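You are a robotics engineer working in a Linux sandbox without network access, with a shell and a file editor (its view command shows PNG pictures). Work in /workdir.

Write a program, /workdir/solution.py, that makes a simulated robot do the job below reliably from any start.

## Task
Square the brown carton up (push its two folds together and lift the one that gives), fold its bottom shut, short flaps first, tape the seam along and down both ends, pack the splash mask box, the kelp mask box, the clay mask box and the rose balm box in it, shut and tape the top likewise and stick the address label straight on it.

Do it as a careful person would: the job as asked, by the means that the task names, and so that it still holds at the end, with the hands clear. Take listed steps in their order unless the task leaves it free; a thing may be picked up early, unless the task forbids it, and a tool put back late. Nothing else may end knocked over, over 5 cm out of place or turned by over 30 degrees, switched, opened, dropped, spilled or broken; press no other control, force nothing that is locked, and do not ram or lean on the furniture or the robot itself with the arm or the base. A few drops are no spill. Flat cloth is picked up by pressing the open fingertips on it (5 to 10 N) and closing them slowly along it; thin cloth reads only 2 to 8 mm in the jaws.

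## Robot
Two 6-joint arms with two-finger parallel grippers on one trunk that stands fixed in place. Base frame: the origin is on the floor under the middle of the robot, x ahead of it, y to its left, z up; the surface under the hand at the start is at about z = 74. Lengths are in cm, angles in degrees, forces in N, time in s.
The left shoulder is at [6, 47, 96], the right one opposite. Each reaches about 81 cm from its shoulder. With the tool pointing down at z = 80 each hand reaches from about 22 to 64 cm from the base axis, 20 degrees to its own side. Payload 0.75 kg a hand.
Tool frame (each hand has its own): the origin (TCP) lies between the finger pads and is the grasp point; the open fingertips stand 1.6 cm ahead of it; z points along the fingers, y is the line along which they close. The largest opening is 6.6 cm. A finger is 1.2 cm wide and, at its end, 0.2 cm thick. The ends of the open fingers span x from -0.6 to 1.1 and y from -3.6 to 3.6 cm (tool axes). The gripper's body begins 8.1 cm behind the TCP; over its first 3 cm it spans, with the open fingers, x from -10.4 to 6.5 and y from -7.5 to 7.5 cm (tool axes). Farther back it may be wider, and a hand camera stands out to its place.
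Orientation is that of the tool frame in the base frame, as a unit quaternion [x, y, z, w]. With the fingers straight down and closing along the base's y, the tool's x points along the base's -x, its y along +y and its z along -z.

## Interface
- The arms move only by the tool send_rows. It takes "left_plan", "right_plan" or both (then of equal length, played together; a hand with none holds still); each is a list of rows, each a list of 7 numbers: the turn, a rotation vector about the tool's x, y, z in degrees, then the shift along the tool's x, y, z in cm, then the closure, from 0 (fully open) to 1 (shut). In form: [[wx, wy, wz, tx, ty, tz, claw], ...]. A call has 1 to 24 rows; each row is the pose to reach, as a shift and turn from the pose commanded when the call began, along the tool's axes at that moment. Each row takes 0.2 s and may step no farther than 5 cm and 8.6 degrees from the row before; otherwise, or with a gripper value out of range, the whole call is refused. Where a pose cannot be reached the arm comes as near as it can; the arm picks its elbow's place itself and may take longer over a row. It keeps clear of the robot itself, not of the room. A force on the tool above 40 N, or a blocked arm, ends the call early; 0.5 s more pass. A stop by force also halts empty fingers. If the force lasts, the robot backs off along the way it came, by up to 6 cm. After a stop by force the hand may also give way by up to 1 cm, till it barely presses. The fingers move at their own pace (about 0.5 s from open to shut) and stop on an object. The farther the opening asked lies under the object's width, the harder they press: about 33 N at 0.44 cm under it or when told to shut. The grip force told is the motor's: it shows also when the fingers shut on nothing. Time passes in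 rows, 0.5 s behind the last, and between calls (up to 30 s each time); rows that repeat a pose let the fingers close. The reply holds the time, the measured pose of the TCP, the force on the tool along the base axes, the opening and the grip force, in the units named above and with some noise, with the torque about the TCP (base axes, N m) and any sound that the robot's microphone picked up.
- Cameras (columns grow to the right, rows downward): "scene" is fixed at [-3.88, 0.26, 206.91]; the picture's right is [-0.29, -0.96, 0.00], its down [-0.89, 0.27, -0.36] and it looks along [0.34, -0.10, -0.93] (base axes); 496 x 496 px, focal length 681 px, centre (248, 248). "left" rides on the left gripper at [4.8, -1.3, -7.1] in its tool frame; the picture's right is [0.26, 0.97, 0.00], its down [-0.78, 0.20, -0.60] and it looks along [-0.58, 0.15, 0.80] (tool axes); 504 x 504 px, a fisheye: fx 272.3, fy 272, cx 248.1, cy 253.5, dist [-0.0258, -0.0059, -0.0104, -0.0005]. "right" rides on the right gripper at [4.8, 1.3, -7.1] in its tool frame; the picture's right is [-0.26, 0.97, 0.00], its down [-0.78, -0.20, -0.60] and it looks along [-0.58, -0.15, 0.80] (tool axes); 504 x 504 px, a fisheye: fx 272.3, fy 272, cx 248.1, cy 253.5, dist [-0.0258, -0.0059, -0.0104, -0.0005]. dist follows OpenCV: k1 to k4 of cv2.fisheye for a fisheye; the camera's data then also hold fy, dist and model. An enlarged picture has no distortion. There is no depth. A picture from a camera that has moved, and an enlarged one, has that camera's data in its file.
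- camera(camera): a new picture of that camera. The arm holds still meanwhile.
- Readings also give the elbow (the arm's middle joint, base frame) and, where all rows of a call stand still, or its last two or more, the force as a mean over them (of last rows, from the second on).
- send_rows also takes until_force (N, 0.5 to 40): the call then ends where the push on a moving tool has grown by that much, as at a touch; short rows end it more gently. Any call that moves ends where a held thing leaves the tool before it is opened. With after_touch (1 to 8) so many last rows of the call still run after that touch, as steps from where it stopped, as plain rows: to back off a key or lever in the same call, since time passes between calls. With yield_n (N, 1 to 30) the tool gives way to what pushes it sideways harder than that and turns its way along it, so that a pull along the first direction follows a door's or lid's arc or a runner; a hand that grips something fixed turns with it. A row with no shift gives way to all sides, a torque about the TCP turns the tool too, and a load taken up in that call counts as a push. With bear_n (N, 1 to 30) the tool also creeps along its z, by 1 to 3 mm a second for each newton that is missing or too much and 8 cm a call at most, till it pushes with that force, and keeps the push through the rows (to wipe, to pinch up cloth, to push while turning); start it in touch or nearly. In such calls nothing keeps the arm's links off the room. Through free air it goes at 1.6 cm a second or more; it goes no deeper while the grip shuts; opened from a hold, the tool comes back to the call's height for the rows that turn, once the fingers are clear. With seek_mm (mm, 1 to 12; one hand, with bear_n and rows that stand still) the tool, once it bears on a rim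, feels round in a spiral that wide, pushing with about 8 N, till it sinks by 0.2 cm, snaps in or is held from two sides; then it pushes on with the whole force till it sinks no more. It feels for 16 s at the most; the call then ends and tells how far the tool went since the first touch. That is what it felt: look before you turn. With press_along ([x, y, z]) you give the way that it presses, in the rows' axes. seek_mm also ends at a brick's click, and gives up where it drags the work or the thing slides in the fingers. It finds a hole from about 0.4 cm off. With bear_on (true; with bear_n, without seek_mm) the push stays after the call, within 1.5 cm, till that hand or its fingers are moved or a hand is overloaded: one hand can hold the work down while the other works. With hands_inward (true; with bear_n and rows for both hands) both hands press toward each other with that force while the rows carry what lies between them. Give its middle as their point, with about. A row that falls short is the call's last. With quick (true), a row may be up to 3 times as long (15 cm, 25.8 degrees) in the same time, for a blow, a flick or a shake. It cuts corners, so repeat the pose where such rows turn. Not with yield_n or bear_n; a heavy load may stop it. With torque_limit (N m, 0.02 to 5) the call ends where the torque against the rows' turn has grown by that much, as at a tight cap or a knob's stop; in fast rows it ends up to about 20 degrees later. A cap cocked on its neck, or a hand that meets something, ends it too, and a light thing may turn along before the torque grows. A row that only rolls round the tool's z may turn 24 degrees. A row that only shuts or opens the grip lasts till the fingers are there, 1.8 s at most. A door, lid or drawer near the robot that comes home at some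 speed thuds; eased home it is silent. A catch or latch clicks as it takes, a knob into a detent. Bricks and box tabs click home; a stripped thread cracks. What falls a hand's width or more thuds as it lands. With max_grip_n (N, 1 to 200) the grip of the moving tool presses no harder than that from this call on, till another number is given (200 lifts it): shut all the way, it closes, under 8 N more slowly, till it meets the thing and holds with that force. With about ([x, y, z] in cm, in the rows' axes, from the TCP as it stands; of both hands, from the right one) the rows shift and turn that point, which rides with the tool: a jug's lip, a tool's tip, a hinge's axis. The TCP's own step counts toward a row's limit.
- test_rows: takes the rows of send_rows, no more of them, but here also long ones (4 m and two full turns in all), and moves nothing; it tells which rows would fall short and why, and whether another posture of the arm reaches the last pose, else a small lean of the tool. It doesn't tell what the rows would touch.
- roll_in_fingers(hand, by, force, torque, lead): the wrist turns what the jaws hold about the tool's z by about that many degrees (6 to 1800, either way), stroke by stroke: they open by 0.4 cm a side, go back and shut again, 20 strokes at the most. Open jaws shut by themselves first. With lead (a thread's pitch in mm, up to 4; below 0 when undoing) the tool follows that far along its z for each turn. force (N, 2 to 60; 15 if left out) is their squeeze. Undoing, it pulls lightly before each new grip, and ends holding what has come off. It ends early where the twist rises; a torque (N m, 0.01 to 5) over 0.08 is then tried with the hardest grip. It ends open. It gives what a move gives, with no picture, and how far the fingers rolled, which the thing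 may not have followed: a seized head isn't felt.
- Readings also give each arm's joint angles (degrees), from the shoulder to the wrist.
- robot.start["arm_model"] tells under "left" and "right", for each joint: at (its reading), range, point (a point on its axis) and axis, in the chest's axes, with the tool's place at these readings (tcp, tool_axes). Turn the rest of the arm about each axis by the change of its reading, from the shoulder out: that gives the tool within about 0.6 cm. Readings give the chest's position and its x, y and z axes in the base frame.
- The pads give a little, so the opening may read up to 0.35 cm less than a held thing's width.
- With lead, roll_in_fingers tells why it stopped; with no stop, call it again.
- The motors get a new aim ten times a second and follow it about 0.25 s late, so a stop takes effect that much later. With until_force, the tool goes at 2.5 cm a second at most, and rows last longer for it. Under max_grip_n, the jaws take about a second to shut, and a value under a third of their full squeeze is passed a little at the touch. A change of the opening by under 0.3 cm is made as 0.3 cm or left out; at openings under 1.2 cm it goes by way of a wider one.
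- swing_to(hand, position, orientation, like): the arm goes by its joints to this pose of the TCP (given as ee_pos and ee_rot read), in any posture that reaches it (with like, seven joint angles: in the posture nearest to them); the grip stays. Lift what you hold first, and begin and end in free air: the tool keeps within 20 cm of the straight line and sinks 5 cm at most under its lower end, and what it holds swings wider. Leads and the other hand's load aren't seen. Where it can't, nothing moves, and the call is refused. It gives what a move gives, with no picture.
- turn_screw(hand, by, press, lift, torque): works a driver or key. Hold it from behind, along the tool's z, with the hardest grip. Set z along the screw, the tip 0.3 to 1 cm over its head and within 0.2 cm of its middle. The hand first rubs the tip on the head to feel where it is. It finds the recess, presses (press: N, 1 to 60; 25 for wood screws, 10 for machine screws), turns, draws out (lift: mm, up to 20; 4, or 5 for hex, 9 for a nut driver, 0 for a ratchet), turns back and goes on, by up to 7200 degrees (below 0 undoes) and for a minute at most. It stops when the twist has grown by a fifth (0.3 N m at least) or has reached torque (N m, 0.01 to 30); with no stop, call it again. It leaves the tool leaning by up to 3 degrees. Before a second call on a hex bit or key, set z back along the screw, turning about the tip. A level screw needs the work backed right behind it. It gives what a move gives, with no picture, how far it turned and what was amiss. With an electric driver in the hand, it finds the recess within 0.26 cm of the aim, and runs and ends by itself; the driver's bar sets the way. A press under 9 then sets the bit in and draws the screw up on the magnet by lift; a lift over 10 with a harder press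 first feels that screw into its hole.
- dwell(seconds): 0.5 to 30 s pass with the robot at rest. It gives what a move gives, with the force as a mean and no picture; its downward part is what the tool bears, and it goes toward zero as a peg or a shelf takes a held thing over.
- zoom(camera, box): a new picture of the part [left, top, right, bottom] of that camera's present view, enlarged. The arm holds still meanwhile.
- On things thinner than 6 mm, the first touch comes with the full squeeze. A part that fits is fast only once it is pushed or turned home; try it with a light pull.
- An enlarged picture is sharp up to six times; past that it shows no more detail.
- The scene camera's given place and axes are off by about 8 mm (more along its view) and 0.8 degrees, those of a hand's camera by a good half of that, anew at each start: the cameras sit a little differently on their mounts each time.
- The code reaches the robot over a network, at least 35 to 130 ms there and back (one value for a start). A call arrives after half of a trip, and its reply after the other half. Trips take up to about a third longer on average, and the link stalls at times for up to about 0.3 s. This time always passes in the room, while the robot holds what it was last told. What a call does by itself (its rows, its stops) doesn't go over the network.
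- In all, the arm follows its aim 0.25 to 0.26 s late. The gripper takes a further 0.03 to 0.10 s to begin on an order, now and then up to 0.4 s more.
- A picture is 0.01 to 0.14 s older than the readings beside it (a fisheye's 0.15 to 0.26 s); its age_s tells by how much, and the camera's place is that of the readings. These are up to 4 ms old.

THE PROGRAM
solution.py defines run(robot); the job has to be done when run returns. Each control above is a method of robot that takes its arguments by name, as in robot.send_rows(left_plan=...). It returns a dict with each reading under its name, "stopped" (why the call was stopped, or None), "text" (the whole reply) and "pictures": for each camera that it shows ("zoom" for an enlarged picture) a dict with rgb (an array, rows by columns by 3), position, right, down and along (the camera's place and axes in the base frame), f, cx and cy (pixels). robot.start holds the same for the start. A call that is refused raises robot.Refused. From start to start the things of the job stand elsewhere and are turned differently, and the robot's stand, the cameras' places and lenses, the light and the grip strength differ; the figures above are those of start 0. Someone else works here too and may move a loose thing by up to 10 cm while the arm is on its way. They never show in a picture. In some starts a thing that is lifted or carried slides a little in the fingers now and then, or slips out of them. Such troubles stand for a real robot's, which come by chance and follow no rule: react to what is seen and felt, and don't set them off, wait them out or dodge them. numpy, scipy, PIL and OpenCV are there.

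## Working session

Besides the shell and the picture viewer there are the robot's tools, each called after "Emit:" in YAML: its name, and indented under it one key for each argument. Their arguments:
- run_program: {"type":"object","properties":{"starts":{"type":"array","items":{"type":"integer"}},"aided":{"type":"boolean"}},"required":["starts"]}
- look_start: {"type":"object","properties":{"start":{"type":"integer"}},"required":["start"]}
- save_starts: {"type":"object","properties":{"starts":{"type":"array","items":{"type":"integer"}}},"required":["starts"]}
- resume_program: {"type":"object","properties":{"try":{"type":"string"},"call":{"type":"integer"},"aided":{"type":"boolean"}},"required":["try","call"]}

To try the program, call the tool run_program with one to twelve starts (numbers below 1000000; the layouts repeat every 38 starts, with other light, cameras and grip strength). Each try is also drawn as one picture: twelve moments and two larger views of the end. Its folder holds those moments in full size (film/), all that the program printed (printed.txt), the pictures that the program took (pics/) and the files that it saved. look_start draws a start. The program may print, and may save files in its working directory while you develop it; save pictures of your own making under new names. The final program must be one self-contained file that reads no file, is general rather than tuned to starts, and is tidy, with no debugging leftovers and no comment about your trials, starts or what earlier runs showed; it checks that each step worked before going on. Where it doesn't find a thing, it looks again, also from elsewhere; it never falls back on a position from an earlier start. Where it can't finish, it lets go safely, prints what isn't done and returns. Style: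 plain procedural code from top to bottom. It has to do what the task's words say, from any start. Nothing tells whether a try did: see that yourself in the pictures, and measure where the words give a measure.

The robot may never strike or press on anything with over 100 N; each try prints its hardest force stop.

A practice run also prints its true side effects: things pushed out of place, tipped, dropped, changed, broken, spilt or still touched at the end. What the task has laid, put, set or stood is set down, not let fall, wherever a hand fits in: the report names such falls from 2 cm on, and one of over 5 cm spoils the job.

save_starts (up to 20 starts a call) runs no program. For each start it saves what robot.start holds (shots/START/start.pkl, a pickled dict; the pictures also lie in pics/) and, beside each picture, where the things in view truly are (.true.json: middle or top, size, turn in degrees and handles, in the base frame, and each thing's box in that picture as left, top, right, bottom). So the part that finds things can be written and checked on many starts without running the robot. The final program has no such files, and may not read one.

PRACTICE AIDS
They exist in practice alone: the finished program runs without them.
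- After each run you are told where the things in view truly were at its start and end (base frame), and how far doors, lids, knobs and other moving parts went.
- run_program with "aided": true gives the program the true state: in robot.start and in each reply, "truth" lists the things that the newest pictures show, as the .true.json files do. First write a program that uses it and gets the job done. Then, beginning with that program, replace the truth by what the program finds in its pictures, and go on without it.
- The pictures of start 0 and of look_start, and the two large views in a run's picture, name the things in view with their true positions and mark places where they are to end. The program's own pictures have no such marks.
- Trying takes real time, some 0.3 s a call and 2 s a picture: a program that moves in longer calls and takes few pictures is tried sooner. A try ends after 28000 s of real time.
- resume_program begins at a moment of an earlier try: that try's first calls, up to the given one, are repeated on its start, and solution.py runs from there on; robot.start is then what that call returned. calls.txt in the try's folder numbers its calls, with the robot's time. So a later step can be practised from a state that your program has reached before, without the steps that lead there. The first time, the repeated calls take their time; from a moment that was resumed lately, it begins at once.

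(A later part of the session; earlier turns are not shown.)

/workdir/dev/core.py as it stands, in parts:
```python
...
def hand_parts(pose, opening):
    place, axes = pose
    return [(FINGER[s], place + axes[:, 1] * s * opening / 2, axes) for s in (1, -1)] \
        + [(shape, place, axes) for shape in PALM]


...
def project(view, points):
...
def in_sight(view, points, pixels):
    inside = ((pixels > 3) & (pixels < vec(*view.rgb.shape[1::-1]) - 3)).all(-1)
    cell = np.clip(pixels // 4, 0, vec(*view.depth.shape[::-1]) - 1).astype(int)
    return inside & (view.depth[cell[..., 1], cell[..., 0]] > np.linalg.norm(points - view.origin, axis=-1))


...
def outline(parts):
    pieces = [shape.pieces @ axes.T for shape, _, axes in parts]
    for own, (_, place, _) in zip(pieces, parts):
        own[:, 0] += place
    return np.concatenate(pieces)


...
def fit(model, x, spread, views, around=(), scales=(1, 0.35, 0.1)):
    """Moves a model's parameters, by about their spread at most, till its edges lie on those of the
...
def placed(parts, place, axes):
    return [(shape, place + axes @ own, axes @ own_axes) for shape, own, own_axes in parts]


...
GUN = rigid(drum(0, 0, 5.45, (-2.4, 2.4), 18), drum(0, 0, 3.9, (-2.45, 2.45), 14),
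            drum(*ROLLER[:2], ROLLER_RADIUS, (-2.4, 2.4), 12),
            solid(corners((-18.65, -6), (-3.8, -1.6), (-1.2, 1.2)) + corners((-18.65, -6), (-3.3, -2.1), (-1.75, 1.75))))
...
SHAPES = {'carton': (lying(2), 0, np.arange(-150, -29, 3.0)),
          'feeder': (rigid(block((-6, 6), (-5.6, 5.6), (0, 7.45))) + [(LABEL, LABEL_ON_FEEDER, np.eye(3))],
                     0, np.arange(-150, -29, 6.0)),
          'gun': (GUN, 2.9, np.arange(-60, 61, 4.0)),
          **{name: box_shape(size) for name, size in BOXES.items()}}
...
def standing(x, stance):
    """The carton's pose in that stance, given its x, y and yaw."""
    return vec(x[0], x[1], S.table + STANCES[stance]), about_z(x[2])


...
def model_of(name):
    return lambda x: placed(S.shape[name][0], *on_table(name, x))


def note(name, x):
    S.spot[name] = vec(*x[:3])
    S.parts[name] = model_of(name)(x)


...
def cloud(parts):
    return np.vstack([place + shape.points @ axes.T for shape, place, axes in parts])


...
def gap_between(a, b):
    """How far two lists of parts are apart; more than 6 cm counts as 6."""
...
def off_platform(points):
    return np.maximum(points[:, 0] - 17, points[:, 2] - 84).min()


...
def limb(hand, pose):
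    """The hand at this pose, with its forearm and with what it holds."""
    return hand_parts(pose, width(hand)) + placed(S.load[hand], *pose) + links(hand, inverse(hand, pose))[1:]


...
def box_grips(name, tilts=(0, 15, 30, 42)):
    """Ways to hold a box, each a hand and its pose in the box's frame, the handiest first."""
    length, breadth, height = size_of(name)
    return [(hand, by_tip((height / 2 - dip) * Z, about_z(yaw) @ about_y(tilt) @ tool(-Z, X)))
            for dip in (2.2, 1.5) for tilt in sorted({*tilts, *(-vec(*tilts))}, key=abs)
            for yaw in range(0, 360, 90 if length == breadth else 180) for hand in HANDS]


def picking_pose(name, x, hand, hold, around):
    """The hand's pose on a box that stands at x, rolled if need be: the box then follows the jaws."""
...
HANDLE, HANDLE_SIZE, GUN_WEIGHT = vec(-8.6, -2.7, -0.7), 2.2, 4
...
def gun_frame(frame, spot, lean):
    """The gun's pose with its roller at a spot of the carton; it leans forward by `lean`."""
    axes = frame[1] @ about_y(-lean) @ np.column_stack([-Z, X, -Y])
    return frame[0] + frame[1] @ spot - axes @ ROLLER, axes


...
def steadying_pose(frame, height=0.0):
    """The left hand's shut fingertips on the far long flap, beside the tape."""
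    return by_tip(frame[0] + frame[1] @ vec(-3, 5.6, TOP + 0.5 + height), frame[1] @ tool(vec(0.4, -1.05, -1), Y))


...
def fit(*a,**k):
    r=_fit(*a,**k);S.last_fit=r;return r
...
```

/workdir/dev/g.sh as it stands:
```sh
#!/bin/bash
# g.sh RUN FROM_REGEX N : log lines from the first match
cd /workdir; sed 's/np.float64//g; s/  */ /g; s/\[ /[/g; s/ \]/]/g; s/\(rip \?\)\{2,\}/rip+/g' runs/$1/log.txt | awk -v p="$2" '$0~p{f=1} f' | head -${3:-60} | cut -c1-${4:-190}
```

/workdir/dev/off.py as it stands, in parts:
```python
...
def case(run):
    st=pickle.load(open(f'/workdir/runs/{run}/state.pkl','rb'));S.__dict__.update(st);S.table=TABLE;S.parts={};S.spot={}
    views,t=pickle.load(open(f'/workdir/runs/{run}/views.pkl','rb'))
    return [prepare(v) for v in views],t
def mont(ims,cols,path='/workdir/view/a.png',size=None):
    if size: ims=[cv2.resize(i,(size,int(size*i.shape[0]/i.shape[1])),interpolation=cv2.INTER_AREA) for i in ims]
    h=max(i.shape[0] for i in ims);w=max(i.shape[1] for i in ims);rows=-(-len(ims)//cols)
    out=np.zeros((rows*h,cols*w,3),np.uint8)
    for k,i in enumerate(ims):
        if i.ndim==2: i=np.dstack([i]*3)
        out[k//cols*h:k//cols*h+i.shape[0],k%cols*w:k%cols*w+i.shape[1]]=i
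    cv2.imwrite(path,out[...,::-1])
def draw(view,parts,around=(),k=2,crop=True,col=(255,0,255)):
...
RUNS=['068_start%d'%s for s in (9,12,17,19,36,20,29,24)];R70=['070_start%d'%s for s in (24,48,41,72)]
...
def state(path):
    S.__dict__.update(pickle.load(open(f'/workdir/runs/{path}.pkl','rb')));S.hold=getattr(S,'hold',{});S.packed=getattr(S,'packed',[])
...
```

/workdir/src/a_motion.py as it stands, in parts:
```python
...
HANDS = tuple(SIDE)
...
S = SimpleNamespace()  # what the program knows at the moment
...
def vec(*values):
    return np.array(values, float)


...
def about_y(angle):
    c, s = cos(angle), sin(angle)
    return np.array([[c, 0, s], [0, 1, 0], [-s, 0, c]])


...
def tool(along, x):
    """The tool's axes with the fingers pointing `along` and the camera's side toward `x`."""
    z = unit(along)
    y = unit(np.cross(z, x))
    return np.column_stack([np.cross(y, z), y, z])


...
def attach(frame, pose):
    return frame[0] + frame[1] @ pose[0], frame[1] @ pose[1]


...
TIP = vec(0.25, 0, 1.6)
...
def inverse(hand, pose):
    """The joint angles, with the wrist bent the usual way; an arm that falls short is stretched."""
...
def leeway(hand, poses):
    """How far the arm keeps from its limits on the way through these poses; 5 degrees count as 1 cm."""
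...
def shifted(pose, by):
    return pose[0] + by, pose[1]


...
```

```bash
cd /workdir; dev/g.sh 103_start24 "gun fit" 75 130 | grep -vE "^confirm|^see|^ true|^ [0-9]|holding|gripped" | head -50; echo; dev/g.sh 104_start0 "gun fit" 100 130 | grep -vE "^confirm|^see|^ true|^ [0-9]|holding|gripped" | head -70
```

```text
 gun fit [-0.54 4.28 -0.1 0.27 -0.1 0.94] 0.63
16.4 0.7 -5 r0 [16.3 0.2 0.2] L-5 ax [0. 1.] mine [16.1 -0.3 -0.4] F [2. 4. -4.] w 2.2 
13.1 0.7 -5 r0 [12.7 0.8 1.7] L-5 ax [-3. -0.] mine [12.9 0.2 0.9] F [2. 4. -3.] w 2.2 
12.4 0.7 -5 r1 [12.6 0.6 1.6] L-3 ax [-0. -1.] mine [12. 0.2 1.1] F [5. 2. -4.] w 2.2 rip
12.0 0.7 -5 r0 [12.5 0.1 1.5] L-3 ax [4. -1.] mine [11.9 0.1 1.1] F [7. 3. -3.] w 2.2 rip
11.9 4.0 -5 r2 [12.5 0.3 4.6] L-2 ax [-1. -0.] mine [11.5 -0.2 4.2] F [4. -0. -5.] w 2.23 iprip+
11.9 5.5 -5 r1 [11.6 0.5 6.8] L-3 ax [2. -1.] mine [11.1 0.2 6.2] F [3. -1. -3.] w 2.23 iprip+
10.0 6.8 -5 r0 [10.4 0. 7.2] L-3 ax [-2. 1.] mine [10.3 -0.4 6.7] F [1. 2. 1.] w 2.2 iprip+
-2.0 6.8 -5 r4 [-2.6 -0.2 7.2] L-4 ax [3. 0.] mine [-2.8 -0.2 6.7] F [2. 3. 2.] w 2.2 iprip+
-11.3 6.8 44 r4 [-12.2 -0.2 6.3] L45 ax [1. 0.] mine [-12.1 -0.2 6.] F [3. -3. -6.] w 2.2 iprip+
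-13.0 6.8 46 r0 [-12.6 0.3 7.6] L50 ax [1. -1.] mine [-12.6 0.4 7.2] F [2. -3. -5.] w 2.2 iprip+
-13.5 4.6 48 r0 [-13.2 0.4 5.] L51 ax [1. -1.] mine [-13.1 0.4 4.7] F [-0. 1. -4.] w 2.2 iprip+
-13.1 4.6 48 r0 [-12.5 0.1 4.8] L52 ax [0. -0.] mine [-12.3 0.3 4.6] F [-3. 2. -3.] w 2.2 iprip+
-12.4 4.6 48 r1 [-12.5 0.2 4.2] L47 ax [-1. -1.] mine [-11.2 0.2 4.9] F [-7. 2. -3.] w 2.27 iprip+
-11.2 4.6 48 r1 [-12.7 0.1 3.7] L45 ax [0. -1.] mine [-10.7 0.1 4.9] F [-8. 2. -4.] w 2.34 iprip+
 ! 663.6 {'heard': 'snap'}
-10.7 1.8 48 r0 [-12.7 -0.1 2.6] L44 ax [-7. -5.] mine [-10.3 0.9 4.2] F [-11. -1. 9.] w 2.41 pripsnap
-13.4 1.8 48 r0 [-14.7 -1.1 0.4] L44 ax [-6. -2.] mine [-12.6 -0.5 1.8] F [2. -2. -4.] w 2.34 pripsnap
-13.1 4.6 48 r0 [-14.4 -0.8 3.1] L44 ax [-6. -2.] mine [-12.3 -0.3 4.3] F [-1. 0. -6.] w 2.34 pripsnap
-12.4 4.6 48 r1 [-12.6 -0.4 3.5] L45 ax [-8. -3.] mine [-10.3 0.2 4.9] F [-8. 3. -3.] w 2.38 psnaprip
-11.2 4.6 48 r0 [-12.6 -0.5 3.5] L44 ax [-7. -3.] mine [-10.2 0.1 5.] F [-9. 3. -5.] w 2.38 psnaprip
 ! 675.0 {'heard': 'snap'}
-10.2 1.8 48 r0 [-12.7 -0.6 2.7] L43 ax [-10. -5.] mine [-9.6 1. 4.6] F [-12. 1. 11.] w 2.45 pripsnap
-13.4 1.8 48 r0 [-14.7 -1.8 0.6] L45 ax [-9. -2.] mine [-12.6 -0.4 1.8] F [3. -2. -4.] w 2.34 pripsnap
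-13.1 4.6 48 r0 [-14.5 -1.7 3.2] L45 ax [-10. -2.] mine [-12.3 -0.3 4.3] F [-0. 1. -5.] w 2.34 pripsnap
-12.4 4.6 48 r0 [-12.5 -1.2 3.8] L44 ax [-10. -2.] mine [-9.9 0.1 5.2] F [-7. 3. -4.] w 2.38 pripsnap
-11.2 4.6 48 r0 [-12.5 -1.2 3.6] L43 ax [-9. -2.] mine [-9.7 0.1 5.2] F [-9. 3. -4.] w 2.41 pripsnap
-10.0 1.8 48 r0 [-11.5 -1.9 2.8] L44 ax [-15. -3.] mine [-8.5 0.9 4.5] F [-11. -0. 9.] w 2.45 pripsnap
-13.4 1.8 48 r0 [-14.6 -2.9 1.] L46 ax [-10. 1.] mine [-12.6 -0.5 1.7] F [2. -2. -4.] w 2.3 pripsnap
TROUBLE the tape does not stick to the end of the carton 689.7
 ! 693.5 {'left hand out of reach, approached as far as the arm can': "row 1 (row 1: the arm can't take that pose from this postur
 gun fit [-0.98 2.23 0.57 0.48 -0. 0.78] 0.62
16.4 0.7 -5 r0 [16. 0. 0.4] L-5 ax [1. 1.] mine [16.1 -0.2 -0.4] F [2. 4. -3.] w 2.2 
13.1 0.7 -5 r0 [13.1 0.3 1.6] L-5 ax [1. 0.] mine [13. -0. 0.9] F [2. 3. -4.] w 2.2 
12.4 0.7 -5 r1 [12.6 0.2 1.4] L-3 ax [2. -0.] mine [11.6 0. 1.] F [5. 2. -5.] w 2.2 rip
11.6 0.7 -5 r0 [12.6 0.3 1.4] L-1 ax [-0. -0.] mine [11.1 0.1 1.1] F [6. 3. -3.] w 2.27 rip
11.1 4.0 -5 r2 [12.5 0. 4.4] L0 ax [1. -0.] mine [10.7 -0.2 4.2] F [6. -0. -5.] w 2.27 iprip+
11.1 5.5 -5 r1 [11.8 0.7 6.7] L-0 ax [-1. -1.] mine [9.9 0.4 6.5] F [2. -1. -2.] w 2.27 iprip+
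10.0 6.8 -5 r0 [10.2 -0.2 7.3] L-3 ax [1. 1.] mine [10.1 -0.5 6.7] F [3. 2. 2.] w 2.2 iprip+
-2.0 6.8 -5 r4 [-2.9 -0.3 7.2] L-5 ax [3. 0.] mine [-2.9 -0.2 6.7] F [2. 3. 1.] w 2.2 iprip+
 ! 842.4 {'heard': 'rip, rip'}
-11.3 6.8 44 r4 [-12.1 -0.3 6.6] L46 ax [0. -0.] mine [-12.1 -0.1 6.2] F [3. -2. -5.] w 2.2 , rip+
-13.0 6.8 46 r0 [-13. 0. 7.5] L49 ax [0. -1.] mine [-12.8 0.3 7.3] F [2. -2. -6.] w 2.2 , rip+
-13.5 4.6 48 r0 [-13.4 0.2 5.2] L51 ax [2. 0.] mine [-13.3 0.4 5.] F [1. 0. -2.] w 2.2 , rip+
-13.1 4.6 48 r0 [-12.4 0.1 5.2] L51 ax [1. 0.] mine [-12.2 0.3 4.9] F [-3. 4. -4.] w 2.2 , rip+
-12.4 4.6 48 r0 [-12.5 -0.5 4.2] L46 ax [-5. -1.] mine [-10.7 0.2 5.3] F [-5. 3. -4.] w 2.27 , rip+
-11.2 4.6 48 r1 [-12.6 -1. 4.] L45 ax [-5. -1.] mine [-10.4 0.2 5.3] F [-9. 3. -4.] w 2.27 iprip+
 ! 860.3 {'heard': 'snap'}
-10.4 1.8 48 r0 [-12.8 -1.6 2.7] L44 ax [-14. -4.] mine [-9.9 1. 4.3] F [-10. 0. 8.] w 2.34 pripsnap
-13.4 1.8 48 r0 [-14.7 -3.1 1.] L46 ax [-12. 0.] mine [-12.5 -0.7 1.9] F [2. -3. -5.] w 2.23 pripsnap

 gun fit [0.12 3.79 -0.29 0.3 0.12 0.31] 0.68
16.4 0.7 -5 r0 [16.2 -0.3 -0.5] L-5 ax [-3. 2.] mine [15.9 -0.5 -0.5] F [3. 3. -4.] w 2.18 
13.1 0.7 -5 r0 [13.2 -0.1 0.7] L-4 ax [1. 0.] mine [13. -0. 0.6] F [2. 3. -5.] w 2.18 
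12.4 0.7 -5 r1 [12.7 -0. 0.7] L-3 ax [-0. 0.] mine [11.9 0.2 0.8] F [6. 3. -5.] w 2.18 rip
11.9 0.7 -5 r0 [12.5 -0.2 0.6] L-3 ax [0. 0.] mine [11.7 0.1 0.8] F [7. 3. -4.] w 2.21 rip
11.7 4.0 -5 r2 [12.7 -0.2 3.8] L-2 ax [-2. 1.] mine [11.5 -0.1 4.1] F [6. 0. -7.] w 2.21 iprip+
11.7 5.5 -5 r1 [11.8 0.3 6.] L-2 ax [-1. -0.] mine [11. 0.1 5.9] F [3. -0. -3.] w 2.21 iprip+
10.0 6.8 -5 r0 [10.7 -0.8 6.6] L-3 ax [1. 2.] mine [10.3 -0.3 6.7] F [2. 2. 4.] w 2.18 iprip+
-2.0 6.8 -5 r4 [-2.3 -0.6 6.6] L-4 ax [-0. 2.] mine [-2.6 -0.2 6.6] F [1. 3. 1.] w 2.18 iprip+
-11.3 6.8 44 r4 [-11.8 -0.4 6.2] L46 ax [-1. 1.] mine [-11.8 0. 6.1] F [3. -3. -4.] w 2.18 iprip+
-13.0 6.8 46 r0 [-12.5 -0.1 7.3] L50 ax [0. 1.] mine [-12.4 0.4 7.2] F [2. -3. -5.] w 2.18 iprip+
-13.5 4.6 48 r0 [-13. -0.1 4.9] L52 ax [-0. 1.] mine [-12.9 0.4 4.8] F [0. 0. -3.] w 2.18 iprip+
-13.1 4.6 48 r0 [-12.7 -0.4 4.4] L51 ax [-0. 2.] mine [-12.3 0.3 4.4] F [-3. 3. -5.] w 2.18 iprip+
-12.4 4.6 48 r1 [-12.6 -0.5 3.7] L48 ax [-2. 1.] mine [-11.4 0.2 4.7] F [-7. 3. -4.] w 2.24 iprip+
-11.4 4.6 48 r1 [-12.7 -0.6 3.1] L45 ax [-3. -0.] mine [-10.6 0.1 4.7] F [-8. 4. -4.] w 2.34 iprip+
-10.6 1.8 48 r1 [-12.8 -0.9 0.3] L44 ax [-5. -1.] mine [-10.3 -0. 2.2] F [-7. -0. -2.] w 2.34 iprip+
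 ! 1627.3 {'heard': 'snap, rip, snap, rip, snap'}
-10.6 0.7 48 r2 [-12.7 -0.9 -0.6] L44 ax [-5. -1.] mine [-10.3 0.1 1.2] F [-7. -0. -1.] w 2.34 ip, snap
-19.4 12.0 24 r0 [-20.6 -0.3 10.9] L22 ax [-3. -0.] mine [-18.8 -0.2 11.3] F [0. -0. -6.] w 2.26 ip, snap
heard 4 4 rip+snap, rip, snap, rip, snap
TROUBLE the tape broke on its way 1641.6
 gun fit [0.03 3.62 -1.08 0.27 0.04 0.36] 0.70
16.4 0.7 -5 r0 [16.4 -0.7 -0.3] L-5 ax [1. 1.] mine [16.4 -0.5 -0.4] F [2. 4. -4.] w 2.18 
13.1 0.7 -5 r0 [13.3 0.2 0.5] L-4 ax [-1. 0.] mine [13.1 0.1 0.5] F [2. 3. -4.] w 2.18 
12.4 0.7 -5 r0 [12.7 0.1 0.4] L-3 ax [-2. 0.] mine [12.1 0.1 0.6] F [6. 3. -4.] w 2.18 
12.1 0.7 -5 r1 [12.4 -0.2 0.4] L-4 ax [1. 0.] mine [12. -0.1 0.6] F [6. 2. -4.] w 2.18 rip
12.0 4.0 -5 r2 [12.5 0.1 3.7] L-3 ax [-4. 0.] mine [11.7 -0.1 3.9] F [5. -0. -6.] w 2.18 iprip+
12.0 5.5 -5 r1 [11.8 0.5 6.] L-3 ax [-1. -0.] mine [11.1 0.4 6.2] F [3. 0. -2.] w 2.18 iprip+
10.0 6.8 -5 r0 [10.7 -0.7 6.6] L-3 ax [2. 1.] mine [10.5 -0.3 6.7] F [2. 1. 4.] w 2.18 iprip+
-2.0 6.8 -5 r4 [-2.3 -0.6 6.7] L-4 ax [1. 1.] mine [-2.3 -0.2 6.6] F [3. 3. 2.] w 2.18 iprip+
-11.3 6.8 44 r4 [-11.9 -0.5 6.] L46 ax [-1. 1.] mine [-11.6 0.1 6.1] F [2. -3. -4.] w 2.18 iprip+
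-13.0 6.8 46 r0 [-12.4 -0.3 6.9] L50 ax [-1. 1.] mine [-12.3 0.3 6.7] F [2. -2. -4.] w 2.18 iprip+
-13.5 4.6 48 r0 [-12.8 -0.1 4.6] L52 ax [-0. 1.] mine [-12.7 0.4 4.6] F [-1. 0. -3.] w 2.18 iprip+
-13.1 4.6 48 r0 [-12.4 -0.3 4.2] L52 ax [-1. 1.] mine [-12.3 0.3 4.2] F [-4. 3. -5.] w 2.18 iprip+
-12.4 4.6 48 r2 [-12.5 -0.4 3.4] L48 ax [-1. 1.] mine [-11.3 0.1 4.4] F [-7. 3. -4.] w 2.26 iprip+
-11.3 4.6 48 r0 [-12.7 -0.6 2.9] L45 ax [-2. -0.] mine [-10.6 0.1 4.5] F [-7. 3. -3.] w 2.34 iprip+
 ! 1815.1 {'heard': 'rip, snap'}
-10.6 1.8 48 r1 [-12.5 -0.9 0.1] L44 ax [-4. -1.] mine [-10.3 -0.1 1.9] F [-9. -1. -1.] w 2.37 ip, snap
-10.6 0.7 48 r1 [-12.8 -0.8 -1.1] L43 ax [-4. -1.] mine [-10.3 0. 0.8] F [-7. 0. -3.] w 2.37 snaprip
-19.4 12.0 24 r0 [-20.5 -0.4 10.4] L22 ax [-3. -0.] mine [-18.6 -0.4 10.9] F [1. 1. -6.] w 2.29 snaprip
heard 4 4 rip+, snaprip
TROUBLE the tape broke on its way 1830.7
 gun fit [-0.37 3.12 -0.24 0.35 0.14 0.32] 0.67
16.4 0.7 -5 r0 [16.3 -0.5 -0.8] L-5 ax [-1. 2.] mine [16.2 -0.6 -0.8] F [3. 4. -5.] w 2.18 
13.1 0.7 -5 r0 [13.1 -0.1 0.2] L-5 ax [-1. 1.] mine [13.2 -0.2 0.1] F [3. 3. -4.] w 2.18 
12.4 0.7 -5 r1 [12.7 -0.1 0.2] L-3 ax [-0. 0.] mine [11.9 0. 0.4] F [6. 3. -3.] w 2.18 rip
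11.9 0.7 -5 r0 [12.6 -0.1 0.2] L-3 ax [0. 0.] mine [11.7 -0. 0.4] F [6. 3. -5.] w 2.18 rip
11.7 4.0 -5 r1 [12.4 -0.2 3.4] L-3 ax [-1. 1.] mine [11.3 -0.1 3.7] F [5. 1. -6.] w 2.21 rip+
11.7 5.5 -5 r1 [12.4 -0.1 5.1] L-3 ax [-0. 0.] mine [11.3 -0.1 5.3] F [5. 0. -6.] w 2.21 iprip+
10.0 6.8 -5 r1 [10.7 -0.7 6.7] L-3 ax [2. 1.] mine [10.5 -0.1 6.6] F [1. 1. 4.] w 2.18 iprip+
-2.0 6.8 -5 r4 [-2.2 -0.6 6.7] L-5 ax [-1. 2.] mine [-2.3 -0.1 6.5] F [2. 1. 4.] w 2.18 iprip+
-11.3 6.8 44 r4 [-11.9 -1. 6.] L47 ax [-2. 2.] mine [-11.2 0.2 6.2] F [1. -3. -1.] w 2.18 iprip+
-13.0 6.8 46 r0 [-12.6 -1. 6.3] L49 ax [-1. 3.] mine [-12.3 0. 6.2] F [3. -2. -5.] w 2.18 iprip+
-13.5 4.6 48 r0 [-13. -1. 4.2] L52 ax [-2. 2.] mine [-12.8 -0. 4.1] F [-0. 0. -3.] w 2.18 iprip+
-13.1 4.6 48 r0 [-12.5 -0.9 3.7] L52 ax [-1. 3.] mine [-12.2 0.1 3.7] F [-3. 3. -5.] w 2.18 iprip+
-12.4 4.6 48 r0 [-12.7 -1.9 3.] L46 ax [-8. 2.] mine [-10.7 0.1 4.2] F [-7. 3. -4.] w 2.26 iprip+
-11.2 4.6 48 r0 [-12.9 -2.2 2.7] L44 ax [-8. 2.] mine [-10.3 0.1 4.3] F [-6. 2. -5.] w 2.29 iprip+
 ! 2008.3 {'heard': 'snap'}
-10.3 1.8 48 r0 [-13. -2.6 2.2] L44 ax [-15. -0.] mine [-9.9 1.3 3.9] F [-11. 2. 10.] w 2.31 pripsnap
-13.4 1.8 48 r0 [-14.5 -4.1 0.1] L46 ax [-16. 2.] mine [-12. -0.7 1.1] F [2. -1. -4.] w 2.21 pripsnap
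-13.1 4.6 48 r0 [-14.3 -3.8 2.9] L46 ax [-16. 2.] mine [-11.9 -0.4 3.8] F [-0. -0. -6.] w 2.21 pripsnap
-12.4 4.6 48 r0 [-12.9 -3.4 3.1] L45 ax [-16. 2.] mine [-10.2 0.1 4.4] F [-6. 1. -4.] w 2.26 pripsnap
-11.2 4.6 48 r0 [-12.8 -3.6 3.] L45 ax [-15. 2.] mine [-10. 0.1 4.3] F [-8. 2. -4.] w 2.29 pripsnap
-10.0 1.8 48 r0 [-12.9 -4. 2.4] L44 ax [-19. 3.] mine [-9.1 1.5 4.2] F [-13. 3. 11.] w 2.34 pripsnap
-13.4 1.8 48 r0 [-14.5 -5.3 0.8] L47 ax [-18. 5.] mine [-12. -0.7 1.3] F [2. -3. -4.] w 2.18 pripsnap
-13.1 4.6 48 r0 [-14.2 -5. 3.3] L47 ax [-17. 5.] mine [-11.8 -0.4 3.7] F [-1. 0. -6.] w 2.18 pripsnap
-12.4 4.6 48 r0 [-12.7 -4.9 3.6] L46 ax [-20. 4.] mine [-9.6 0.1 4.6] F [-8. 3. -6.] w 2.24 pripsnap
-11.2 4.6 48 r0 [-12.9 -5.1 3.3] L43 ax [-21. 5.] mine [-9. 0.1 4.6] F [-8. 3. -4.] w 2.29 pripsnap
-10.0 1.8 48 r0 [-12.8 -5.5 2.7] L42 ax [-23. 6.] mine [-8.2 1.3 4.2] F [-12. 3. 9.] w 2.37 pripsnap
-13.4 1.8 48 r0 [-14.7 -6.7 1.5] L48 ax [-20. 8.] mine [-12.1 -0.6 1.2] F [1. -2. -4.] w 2.11 pripsnap
```

```bash
cd /workdir; dev/g.sh 102_start13 "squaring room" 75 200 | grep -vE "^ true" | tail -42
```

```text
confirm 348.7 clay m True [45.78 27.19 22.22] d [-0.05 -0.14 -0.09] 0.59
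confirm 375.3 clay m True [46.18 31. 300.17] d [0.06 0.21 0.17] 0.62
confirm 386.6 carton True [46.45 1.39 -65.66] d [0.31 0.11 0.05] 0.50
dragged t395.3 l tip[45.26 8.56 75.21] lag[-0.92 -0.7 -0.17] r[0.4 -0.7 0.4] push[1.6 2.5 -7.] F[1.8 -2.3 2.7] w6.6 q[44. 54. 61. -1. 66. 57.] 
dragged t395.3 r tip[49.68 -18.27 75.43] lag[0.4 -0.25 -0.39] r[-0.2 -0.2 0.4] push[-3. -0.4 -7.] F[4.9 3.2 2.4] w6.6 q[33. 48. 71. -0. 61. 21.] 
see 405.2 [46.7 2.48 -80.94] corner 1.1 [0. 0. 0. 0.] 0.54
squaring room 2.1
shift clay mask box left [46.18 31. 300.17] [37.11 29.29 120.] lasting
confirm 420.1 clay m True [46.12 30.96 300.58] d [-0.06 -0.04 0.41] 0.58
confirm 441.8 clay m True [37.48 29.44 119.61] d [0.36 0.15 -0.39] 0.52
shift kelp mask box left [62.71 18.17 24.74] [31.11 -18.71 270.] lasting
confirm 451.6 kelp m True [62.63 18.16 24.82] d [-0.08 -0.01 0.08] 0.68
missed t456.4 l tip[63.29 16.57 78.34] lag[-0.66 1.59 -2.81] r[-0.9 -2.3 -2.1] push[0. 0. 0.] F[-8. 2.7 15.] w6.6 q[39. 59. 55. -49. 53. 89.] 
shift splash mask box left [36.14 36.86 180.54] [29.61 -20.21 90.] lasting
confirm 471.6 splash True [36.14 36.81 180.56] d [-0. -0.05 0.02] 0.65
 ! 472.8 {'left hand out of reach, approached as far as the arm can': "row 2 (row 2: the arm would meet the robot's body; short by 2.2 cm and 0.0 degrees)"}
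TROUBLE a hand met something on its way 472.8
see 495.7 [46.67 2.48 -80.99] corner 1.3 [0. 0. 0. 0.] 0.54
squaring room 2.1
shift kelp mask box left [62.63 18.16 24.82] [31.11 -18.71 270.] lasting
find kelp mask box [64.79 18.29 24.58] 0.75
confirm 527.3 kelp m False [64.79 18.29 24.58] d [2.16 0.12 -0.24] 0.30
confirm 541.9 carton True [46.83 2.55 -80.72] d [0.15 0.06 0.28] 0.55
level [-0.02 -0.02] out [0.22 -0.74] most 18.0
14 t559.9 l tip[44.77 14.47 74.37] lag[0.1 0.08 0.05] r[-0.5 0.3 0.4] push[2.3 -13.8 -5.] F[1. 9.7 1.7] w0.0 q[34. 40. 93. 23. 37. -63.] 
 t559.9 r tip[50.81 -22.63 77.64] lag[0.16 -0.15 -0.01] r[0.6 1. -0.9] push[-2.3 13.8 -1.2] F[2.4 -12.8 -1.1] w0.0 q[20. 41. 82. 25. 55. -92.] 
 559.9 C[45.8, 3.2, 75.2]y-80t5 kw=178 lw=2 rw=2
60 t565.1 l tip[44.78 15.3 74.64] lag[0.08 -0.74 0.13] r[0.2 0.5 0.1] push[0.9 -5.5 -5.] F[-6.1 12.5 10.9] w0.0 q[25. 40. 107. 86. 37. -131.] 
 t565.1 r tip[51.75 -19.14 87.46] lag[-1.91 3.27 -0.19] r[-0.9 -0.3 -3.1] push[-0.9 5.5 -2.2] F[2.8 -14.9 4.4] w0.0 q[22. 35. 74. 26. 66. -84.] 
 565.1 C[46.1, 4.8, 78.5]y-78t21 kw=178 lw=2 rw=2
see 578.3 [45.64 5.46 -80.34] corner 2.1 [0. 0. 0. 0.] 0.52
squaring room 1.7
shift splash mask box left [36.14 36.81 180.56] [29.61 -20.21 90.] lasting
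confirm 599.8 splash True [36.15 36.79 181.25] d [0.01 -0.02 0.69] 0.59
 ! 601.0 {'left hand out of reach, approached as far as the arm can': "row 2 (row 2: the arm would meet the robot's body; short by 2.6 cm and 0.0 degrees)"}
TROUBLE a hand met something on its way 601.0
see 624.7 [45.44 5.44 -80.77] corner 1.3 [0. 0. 0. 0.] 0.55
squaring room 1.5
shift splash mask box left [36.15 36.79 181.25] [29.61 -20.21 90.] lasting
confirm 640.3 splash True [36.13 36.78 181.15] d [-0.01 -0.01 -0.09] 0.61
 ! 641.3 {'left hand out of reach, approached as far as the arm can': "row 1 (row 1: the arm would meet the robot's body; short by 1.1 cm and 0.0 degrees)"}
TROUBLE a hand met something on its way 641.3
```

```bash
cd /workdir; python3 dev/pics.py 102_start13 445 475 3 500; cat dev/pics.py | head -30; grep -n -E "^ *[0-9]+ " runs/102_start13/calls.txt | sed -n 1,3p; cat dev/off.py
```

```text
['340_zoom.png', '341_left.png', '354_zoom.png', '355_left.png']
# pics.py RUN t0 t1 [cols] [size] [cams]: montage of the pictures taken between two times
import sys,glob,cv2,numpy as np,re,json,os
r='/workdir/runs/'+sys.argv[1];t0,t1=map(float,sys.argv[2:4]);cols=int(sys.argv[4]) if len(sys.argv)>4 else 3;size=int(sys.argv[5]) if len(sys.argv)>5 else 400;cams=sys.argv[6] if len(sys.argv)>6 else 'zlr'
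calls=[l.split() for l in open(r+'/calls.txt')];fs=[]
files=sorted(glob.glob(r+'/pics/*.png'),key=lambda f:int(os.path.basename(f).split('_')[0]))
files=files[3:];T=[float(c[1]) for c in calls if c[3] in('camera','zoom')][-len(files):]
for f,t in zip(files,T):
    n,c=os.path.basename(f)[:-4].split('_')[:2]
    if t0<=t<=t1 and c[0] in cams: fs.append(f)
print([os.path.basename(f) for f in fs]);ims=[cv2.resize(cv2.imread(f),(size,size),interpolation=cv2.INTER_AREA) for f in fs][:24]
ims+=[np.zeros_like(ims[0])]*(-len(ims)%cols);cv2.imwrite('/workdir/view/a.png',np.vstack([np.hstack(ims[i:i+cols]) for i in range(0,len(ims),cols)]))
1:1 4.2 s send_rows
2:2 4.3 s camera
3:3 4.4 s zoom
# offline helpers
import sys,glob,pickle,time
exec(''.join(open(f).read() for f in sorted(glob.glob('/workdir/src/*.py'))))
np.set_printoptions(precision=2,suppress=True,linewidth=170)
def case(run):
    st=pickle.load(open(f'/workdir/runs/{run}/state.pkl','rb'));S.__dict__.update(st);S.table=TABLE;S.parts={};S.spot={}
    views,t=pickle.load(open(f'/workdir/runs/{run}/views.pkl','rb'))
    return [prepare(v) for v in views],t
def mont(ims,cols,path='/workdir/view/a.png',size=None):
    if size: ims=[cv2.resize(i,(size,int(size*i.shape[0]/i.shape[1])),interpolation=cv2.INTER_AREA) for i in ims]
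    h=max(i.shape[0] for i in ims);w=max(i.shape[1] for i in ims);rows=-(-len(ims)//cols)
    out=np.zeros((rows*h,cols*w,3),np.uint8)
    for k,i in enumerate(ims):
        if i.ndim==2: i=np.dstack([i]*3)
        out[k//cols*h:k//cols*h+i.shape[0],k%cols*w:k%cols*w+i.shape[1]]=i
    cv2.imwrite(path,out[...,::-1])
def draw(view,parts,around=(),k=2,crop=True,col=(255,0,255)):
    im=cv2.resize(view.rgb,None,fx=k,fy=k,interpolation=cv2.INTER_CUBIC);P=outline(parts)
    ok=facing(view,P,list(parts)+list(around))&in_sight(view,P[:,0],project(view,P[:,0]))
    a=project(view,P[:,0]-.5*P[:,1])*k-.5;b=project(view,P[:,0]+.5*P[:,1])*k-.5
    for p,q in zip(a[ok],b[ok]): cv2.line(im,tuple((p*8).astype(int)),tuple((q*8).astype(int)),col,1,cv2.LINE_AA,3)
    if crop and ok.any():
        lo=a[ok].min(0);hi=a[ok].max(0);c=(lo+hi)/2;h=(hi-lo).max()/2*1.15+8
        M=np.array([[1,0,h-c[0]],[0,1,h-c[1]]]);im=cv2.warpAffine(im,M.round(),(int(2*h),)*2)
    return im
RUNS=['068_start%d'%s for s in (9,12,17,19,36,20,29,24)];R70=['070_start%d'%s for s in (24,48,41,72)]
import json
def truth0(s):
    t={}
    for f in glob.glob(f'/workdir/shots/{s%38}/pics/000_*.true.json'): t.update({k['name']:k for k in json.load(open(f))['things']})
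    return t
def state(path):
    S.__dict__.update(pickle.load(open(f'/workdir/runs/{path}.pkl','rb')));S.hold=getattr(S,'hold',{});S.packed=getattr(S,'packed',[])
def layout(s):
    L,S.near=pickle.load(open('/workdir/dev/layouts.pkl','rb'))[s];S.table=TABLE;S.shape=dict(SHAPES);S.spot={};S.parts={};S.packed=[];S.hold={};S.stuck=[];S.load={h:[] for h in HANDS}
    S.reply={'left_width':6.6,'right_width':6.6}
    for n,x in L.items(): note(n,x)
    note_carton(L['carton'],'on its side',2,OPEN)
    points = cloud(others());S.span = points[:, 1].min(), points[:, 1].max() + 4
```

View /workdir/view/a.png

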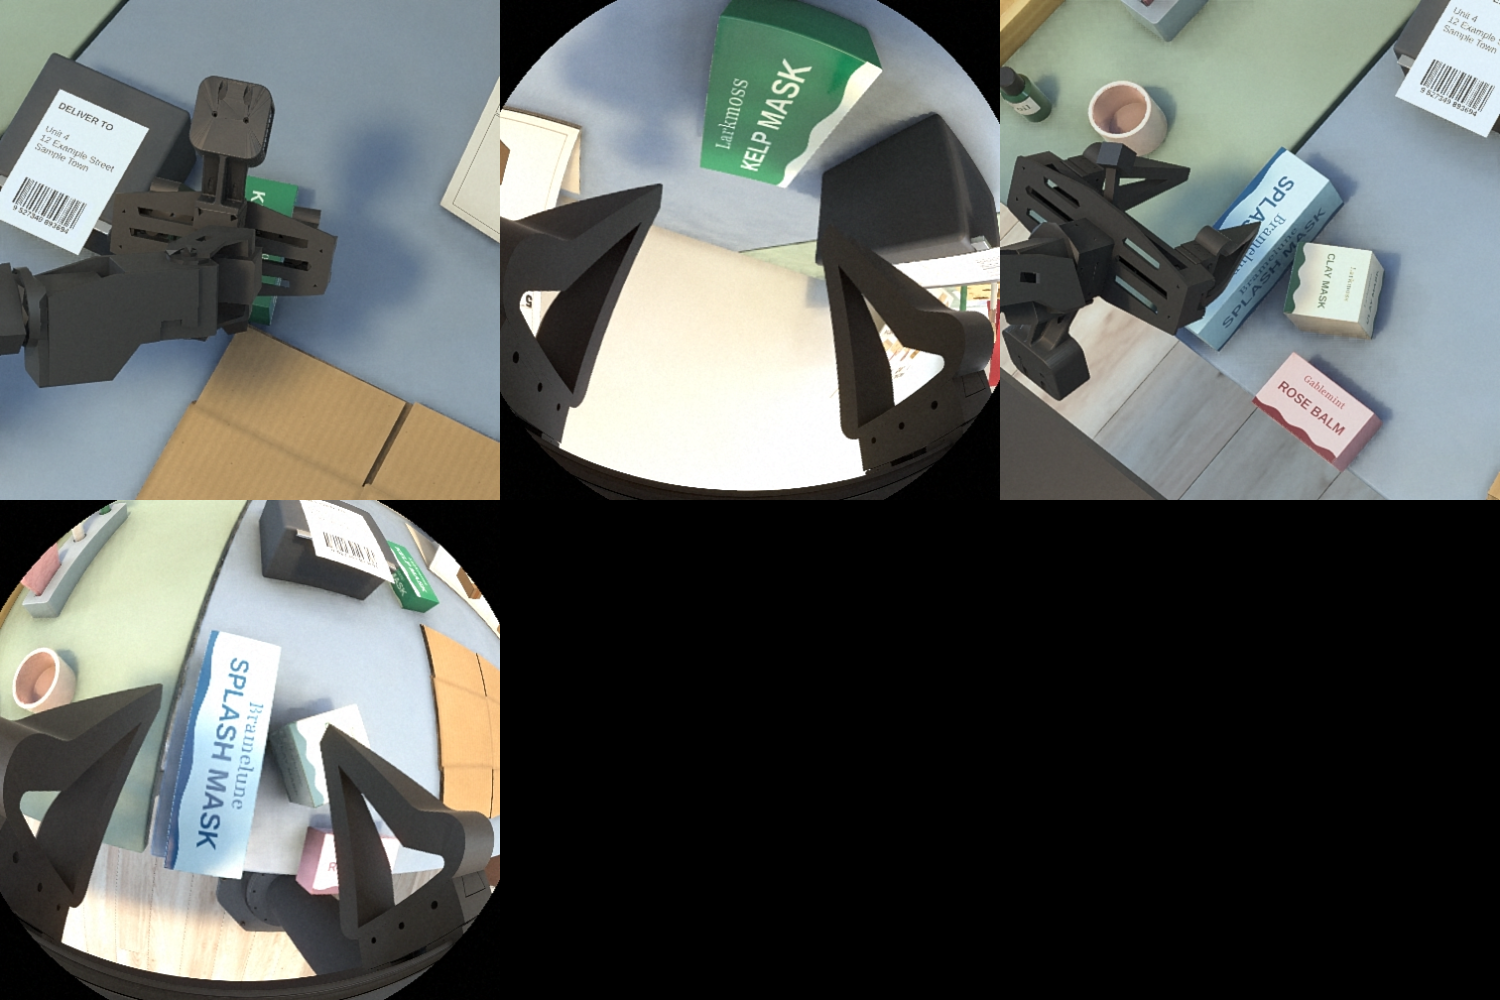

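```bash
cd /workdir; cat > /tmp/a.py <<'E'
exec(open('/workdir/dev/off.py').read())
state('102_start13/../100_start13/s1');S.reply={'left_width':6.6,'right_width':6.6}
note('kelp mask box',vec(62.63,18.16,24.82))
for tilt in (30,42):
  for hand,hold in box_grips('kelp mask box',(tilt,)):
    if hand=='left':
        p=picking_pose('kelp mask box',S.spot['kelp mask box'],hand,hold,S.parts['feeder'])
        if p: print(tilt,inverse(hand,p).round(),p[0]+p[1]@TIP,[['%.1f'%gap_between([q],S.parts['feeder']) for q in hand_parts(shifted(p,-b*p[1][:,2]),6.6)] for b in (0,3.5)])
for run in ('100_start24/s3','100_start0/s7','100_start36/s7'):
    state(run);S.reply={'left_width':0,'right_width':2.2};S.load={h:[] for h in HANDS}
    hold=(HANDLE,about_y(-48)@tool(-Z,X))
    for st in ('on its flaps','upright'):
        fr=standing(S.taping,st);print(run,st,S.taping)
        for lean in (48,56,62,68,74,80):
            o=[]
            for x,z in ((-13.5,4.6),(-11.5,0.7)):
                p=attach(gun_frame(fr,vec(x,0,z),lean),hold);L=limb('right',p)+placed(GUN,*gun_frame(fr,vec(x,0,z),lean))
                l=steadying_pose(fr)
                o.append('lw %.1f plat %.1f arm %.1f q%s'%(leeway('right',[p]),off_platform(cloud(L)),gap_between(L,limb('left',l)),inverse('right',p).round()))
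            print('  ',lean,*o)
E
python3 /tmp/a.py
```

```text
30 [  36.   62.   48.  -31.   58. -105.] [62.63 18.16 75.53] [['6.0', '1.0', '1.8', '6.0', '6.0', '4.4'], ['6.0', '2.1', '4.6', '6.0', '6.0', '5.7']]
30 [ 35.  63.  47. -31.  58.  74.] [62.63 18.16 75.53] [['1.0', '6.0', '2.0', '5.3', '6.0', '5.5'], ['2.0', '6.0', '4.2', '6.0', '6.0', '6.0']]
30 [  36.   62.   48.  -31.   58. -106.] [62.63 18.16 76.23] [['6.0', '1.1', '2.5', '6.0', '6.0', '4.8'], ['6.0', '2.4', '4.6', '6.0', '6.0', '6.0']]
30 [ 35.  62.  47. -30.  59.  73.] [62.63 18.16 76.23] [['1.1', '6.0', '2.5', '5.3', '6.0', '6.0'], ['2.4', '6.0', '4.5', '6.0', '6.0', '6.0']]
42 [ 39.  61.  56. -49.  53.  90.] [62.63 18.16 75.53] [['1.2', '6.0', '2.1', '5.3', '6.0', '6.0'], ['2.2', '6.0', '4.4', '6.0', '6.0', '6.0']]
42 [ 39.  61.  57. -49.  53. -89.] [62.63 18.16 75.53] [['6.0', '1.3', '2.2', '6.0', '6.0', '4.9'], ['6.0', '2.1', '4.4', '6.0', '6.0', '6.0']]
42 [ 39.  60.  56. -48.  53.  90.] [62.63 18.16 76.23] [['1.3', '6.0', '2.1', '5.5', '6.0', '6.0'], ['2.3', '6.0', '4.4', '6.0', '6.0', '6.0']]
42 [ 39.  60.  57. -49.  53. -89.] [62.63 18.16 76.23] [['6.0', '1.4', '2.5', '6.0', '6.0', '4.9'], ['6.0', '2.3', '4.6', '6.0', '6.0', '6.0']]
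100_start24/s3 on its flaps [ 38.  -10.5 -34. ]
   48 lw 9.2 plat 7.5 arm 1.9 q[ 97.  23.  75. -61.  78.  34.] lw 9.5 plat 9.1 arm 2.5 q[ 95.  22.  84. -63.  72.  40.]
   56 lw 8.1 plat 7.5 arm 3.6 q[100.  29.  72. -66.  82.  33.] lw 8.3 plat 9.1 arm 3.5 q[ 98.  29.  81. -68.  78.  40.]
   62 lw 7.2 plat 7.4 arm 5.0 q[102.  34.  70. -70.  85.  33.] lw 7.3 plat 8.4 arm 4.6 q[100.  34.  78. -71.  81.  40.]
   68 lw 6.3 plat 7.4 arm 5.1 q[103.  38.  68. -74.  88.  32.] lw 6.3 plat 7.7 arm 5.2 q[102.  39.  76. -75.  85.  39.]
   74 lw 5.4 plat 7.5 arm 6.0 q[104.  43.  66. -77.  91.  31.] lw 5.3 plat 5.7 arm 5.1 q[103.  44.  73. -78.  88.  38.]
   80 lw 4.4 plat 7.1 arm 6.0 q[105.  48.  64. -81.  93.  29.] lw 4.3 plat 3.2 arm 6.0 q[104.  49.  71. -81.  91.  37.]
100_start24/s3 upright [ 38.  -10.5 -34. ]
   48 lw 8.6 plat 6.4 arm 1.9 q[ 97.  27.  84. -64.  72.  45.] lw 8.4 plat 3.9 arm 2.5 q[ 95.  28.  90. -67.  67.  52.]
   56 lw 7.2 plat 5.6 arm 3.6 q[100.  34.  79. -68.  78.  44.] lw 7.0 plat 2.8 arm 3.5 q[ 98.  35.  86. -71.  74.  51.]
   62 lw 6.2 plat 4.9 arm 5.0 q[102.  39.  76. -71.  82.  43.] lw 5.9 plat 2.2 arm 4.6 q[100.  40.  82. -73.  78.  50.]
   68 lw 5.1 plat 4.2 arm 5.1 q[103.  44.  72. -74.  85.  41.] lw 4.8 plat 0.7 arm 5.2 q[102.  46.  78. -76.  82.  48.]
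   74 lw 4.0 plat 2.2 arm 6.0 q[104.  50.  68. -77.  89.  40.] lw 3.7 plat -1.7 arm 5.1 q[103.  52.  74. -78.  86.  46.]
   80 lw 2.9 plat -0.2 arm 6.0 q[105.  55.  65. -80.  92.  37.] lw 2.5 plat -4.1 arm 6.0 q[104.  57.  69. -81.  90.  44.]
100_start0/s7 on its flaps [ 38.  -10.5 -34. ]
   48 lw 8.9 plat 7.6 arm 1.9 q[ 97.  23.  74. -61.  78.  33.] lw 9.6 plat 9.1 arm 2.5 q[ 95.  22.  83. -63.  73.  39.]
   56 lw 8.2 plat 7.5 arm 3.6 q[100.  29.  71. -66.  83.  32.] lw 8.3 plat 9.1 arm 3.5 q[ 98.  28.  80. -68.  78.  39.]
   62 lw 7.3 plat 7.6 arm 5.0 q[102.  34.  69. -70.  86.  32.] lw 7.4 plat 9.0 arm 4.6 q[100.  33.  78. -71.  81.  39.]
   68 lw 6.4 plat 7.6 arm 5.1 q[103.  38.  68. -74.  88.  31.] lw 6.4 plat 8.2 arm 5.2 q[102.  38.  76. -75.  85.  38.]
   74 lw 5.5 plat 7.7 arm 6.0 q[104.  43.  66. -77.  91.  30.] lw 5.4 plat 6.2 arm 5.1 q[103.  43.  73. -78.  88.  37.]
   80 lw 4.5 plat 7.5 arm 6.0 q[105.  47.  64. -81.  93.  29.] lw 4.4 plat 3.8 arm 6.0 q[104.  48.  71. -81.  91.  36.]
100_start0/s7 upright [ 38.  -10.5 -34. ]
   48 lw 8.7 plat 6.9 arm 1.9 q[ 97.  27.  83. -64.  72.  44.] lw 8.5 plat 4.2 arm 2.5 q[ 95.  27.  90. -67.  68.  51.]
   56 lw 7.3 plat 6.2 arm 3.6 q[100.  33.  79. -68.  78.  43.] lw 7.1 plat 3.3 arm 3.5 q[ 98.  34.  85. -70.  74.  50.]
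   62 lw 6.3 plat 5.5 arm 5.0 q[102.  39.  75. -71.  82.  42.] lw 6.1 plat 2.3 arm 4.6 q[100.  40.  82. -73.  78.  49.]
   68 lw 5.2 plat 4.8 arm 5.1 q[103.  44.  72. -74.  86.  41.] lw 5.0 plat 1.3 arm 5.2 q[102.  45.  78. -76.  82.  47.]
   74 lw 4.1 plat 2.8 arm 6.0 q[104.  49.  68. -77.  89.  39.] lw 3.8 plat -1.1 arm 5.1 q[103.  51.  74. -78.  86.  45.]
   80 lw 3.1 plat 0.3 arm 6.0 q[105.  55.  65. -80.  92.  37.] lw 2.7 plat -3.6 arm 6.0 q[104.  57.  70. -81.  90.  43.]
100_start36/s7 on its flaps [ 38.  -10.5 -34. ]
   48 lw 9.1 plat 7.5 arm 1.9 q[ 97.  23.  75. -61.  78.  34.] lw 9.5 plat 9.1 arm 2.5 q[ 95.  22.  84. -63.  72.  40.]
   56 lw 8.2 plat 7.5 arm 3.6 q[100.  29.  72. -66.  82.  33.] lw 8.3 plat 9.1 arm 3.5 q[ 98.  29.  81. -68.  78.  40.]
   62 lw 7.2 plat 7.5 arm 5.0 q[102.  34.  70. -70.  85.  33.] lw 7.3 plat 8.5 arm 4.6 q[100.  33.  78. -71.  81.  40.]
   68 lw 6.3 plat 7.4 arm 5.1 q[103.  38.  68. -74.  88.  32.] lw 6.3 plat 7.8 arm 5.2 q[102.  38.  76. -75.  85.  39.]
   74 lw 5.4 plat 7.5 arm 6.0 q[104.  43.  66. -77.  91.  31.] lw 5.3 plat 5.8 arm 5.1 q[103.  43.  73. -78.  88.  38.]
   80 lw 4.5 plat 7.2 arm 6.0 q[105.  48.  64. -81.  93.  29.] lw 4.3 plat 3.3 arm 6.0 q[104.  48.  71. -81.  91.  37.]
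100_start36/s7 upright [ 38.  -10.5 -34. ]
   48 lw 8.6 plat 6.5 arm 1.9 q[ 97.  27.  83. -64.  72.  45.] lw 8.4 plat 4.0 arm 2.5 q[ 95.  28.  90. -67.  67.  51.]
   56 lw 7.3 plat 5.7 arm 3.6 q[100.  34.  79. -68.  78.  44.] lw 7.1 plat 2.8 arm 3.5 q[ 98.  35.  86. -71.  74.  51.]
   62 lw 6.2 plat 5.0 arm 5.0 q[102.  39.  76. -71.  82.  43.] lw 6.0 plat 2.3 arm 4.6 q[100.  40.  82. -73.  78.  49.]
   68 lw 5.1 plat 4.3 arm 5.1 q[103.  44.  72. -74.  85.  41.] lw 4.8 plat 0.8 arm 5.2 q[102.  46.  78. -76.  82.  48.]
   74 lw 4.1 plat 2.3 arm 6.0 q[104.  50.  68. -77.  89.  39.] lw 3.7 plat -1.6 arm 5.1 q[103.  51.  74. -78.  86.  46.]
   80 lw 3.0 plat -0.1 arm 6.0 q[105.  55.  65. -80.  92.  37.] lw 2.5 plat -4.0 arm 6.0 q[104.  57.  69. -81.  90.  44.]
```

```bash
cd /workdir; cat > /tmp/a.py <<'E'
exec(open('/workdir/dev/off.py').read())
ims=[]
for run in R70[:2]+RUNS[:2]:
    views,t=case(run);f=t['label feeder'];S.shape=dict(SHAPES)
    x,s=fit(model_of('feeder'),(*f['centre'][:2],f['yaw']),(1,1,3),views);parts=model_of('feeder')(x)
    P=outline(parts);c=[]
    for v in views:
        px=project(v,P[:,0]);ok=in_sight(v,P[:,0],px)
        if ok.mean()>.9: c.append((np.ptp(px,axis=0).max(),v))
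    c.sort(key=lambda k:-k[0]);ims+=[draw(v,parts,k=3) for _,v in c[:3]]
mont(ims[:9],3,size=480)
E
python3 /tmp/a.py
```

```text
Traceback (most recent call last):
  File "/tmp/a.py", line 4, in <module>
    views,t=case(run);f=t['label feeder'];S.shape=dict(SHAPES)
                        ~^^^^^^^^^^^^^^^^
KeyError: 'label feeder'
```

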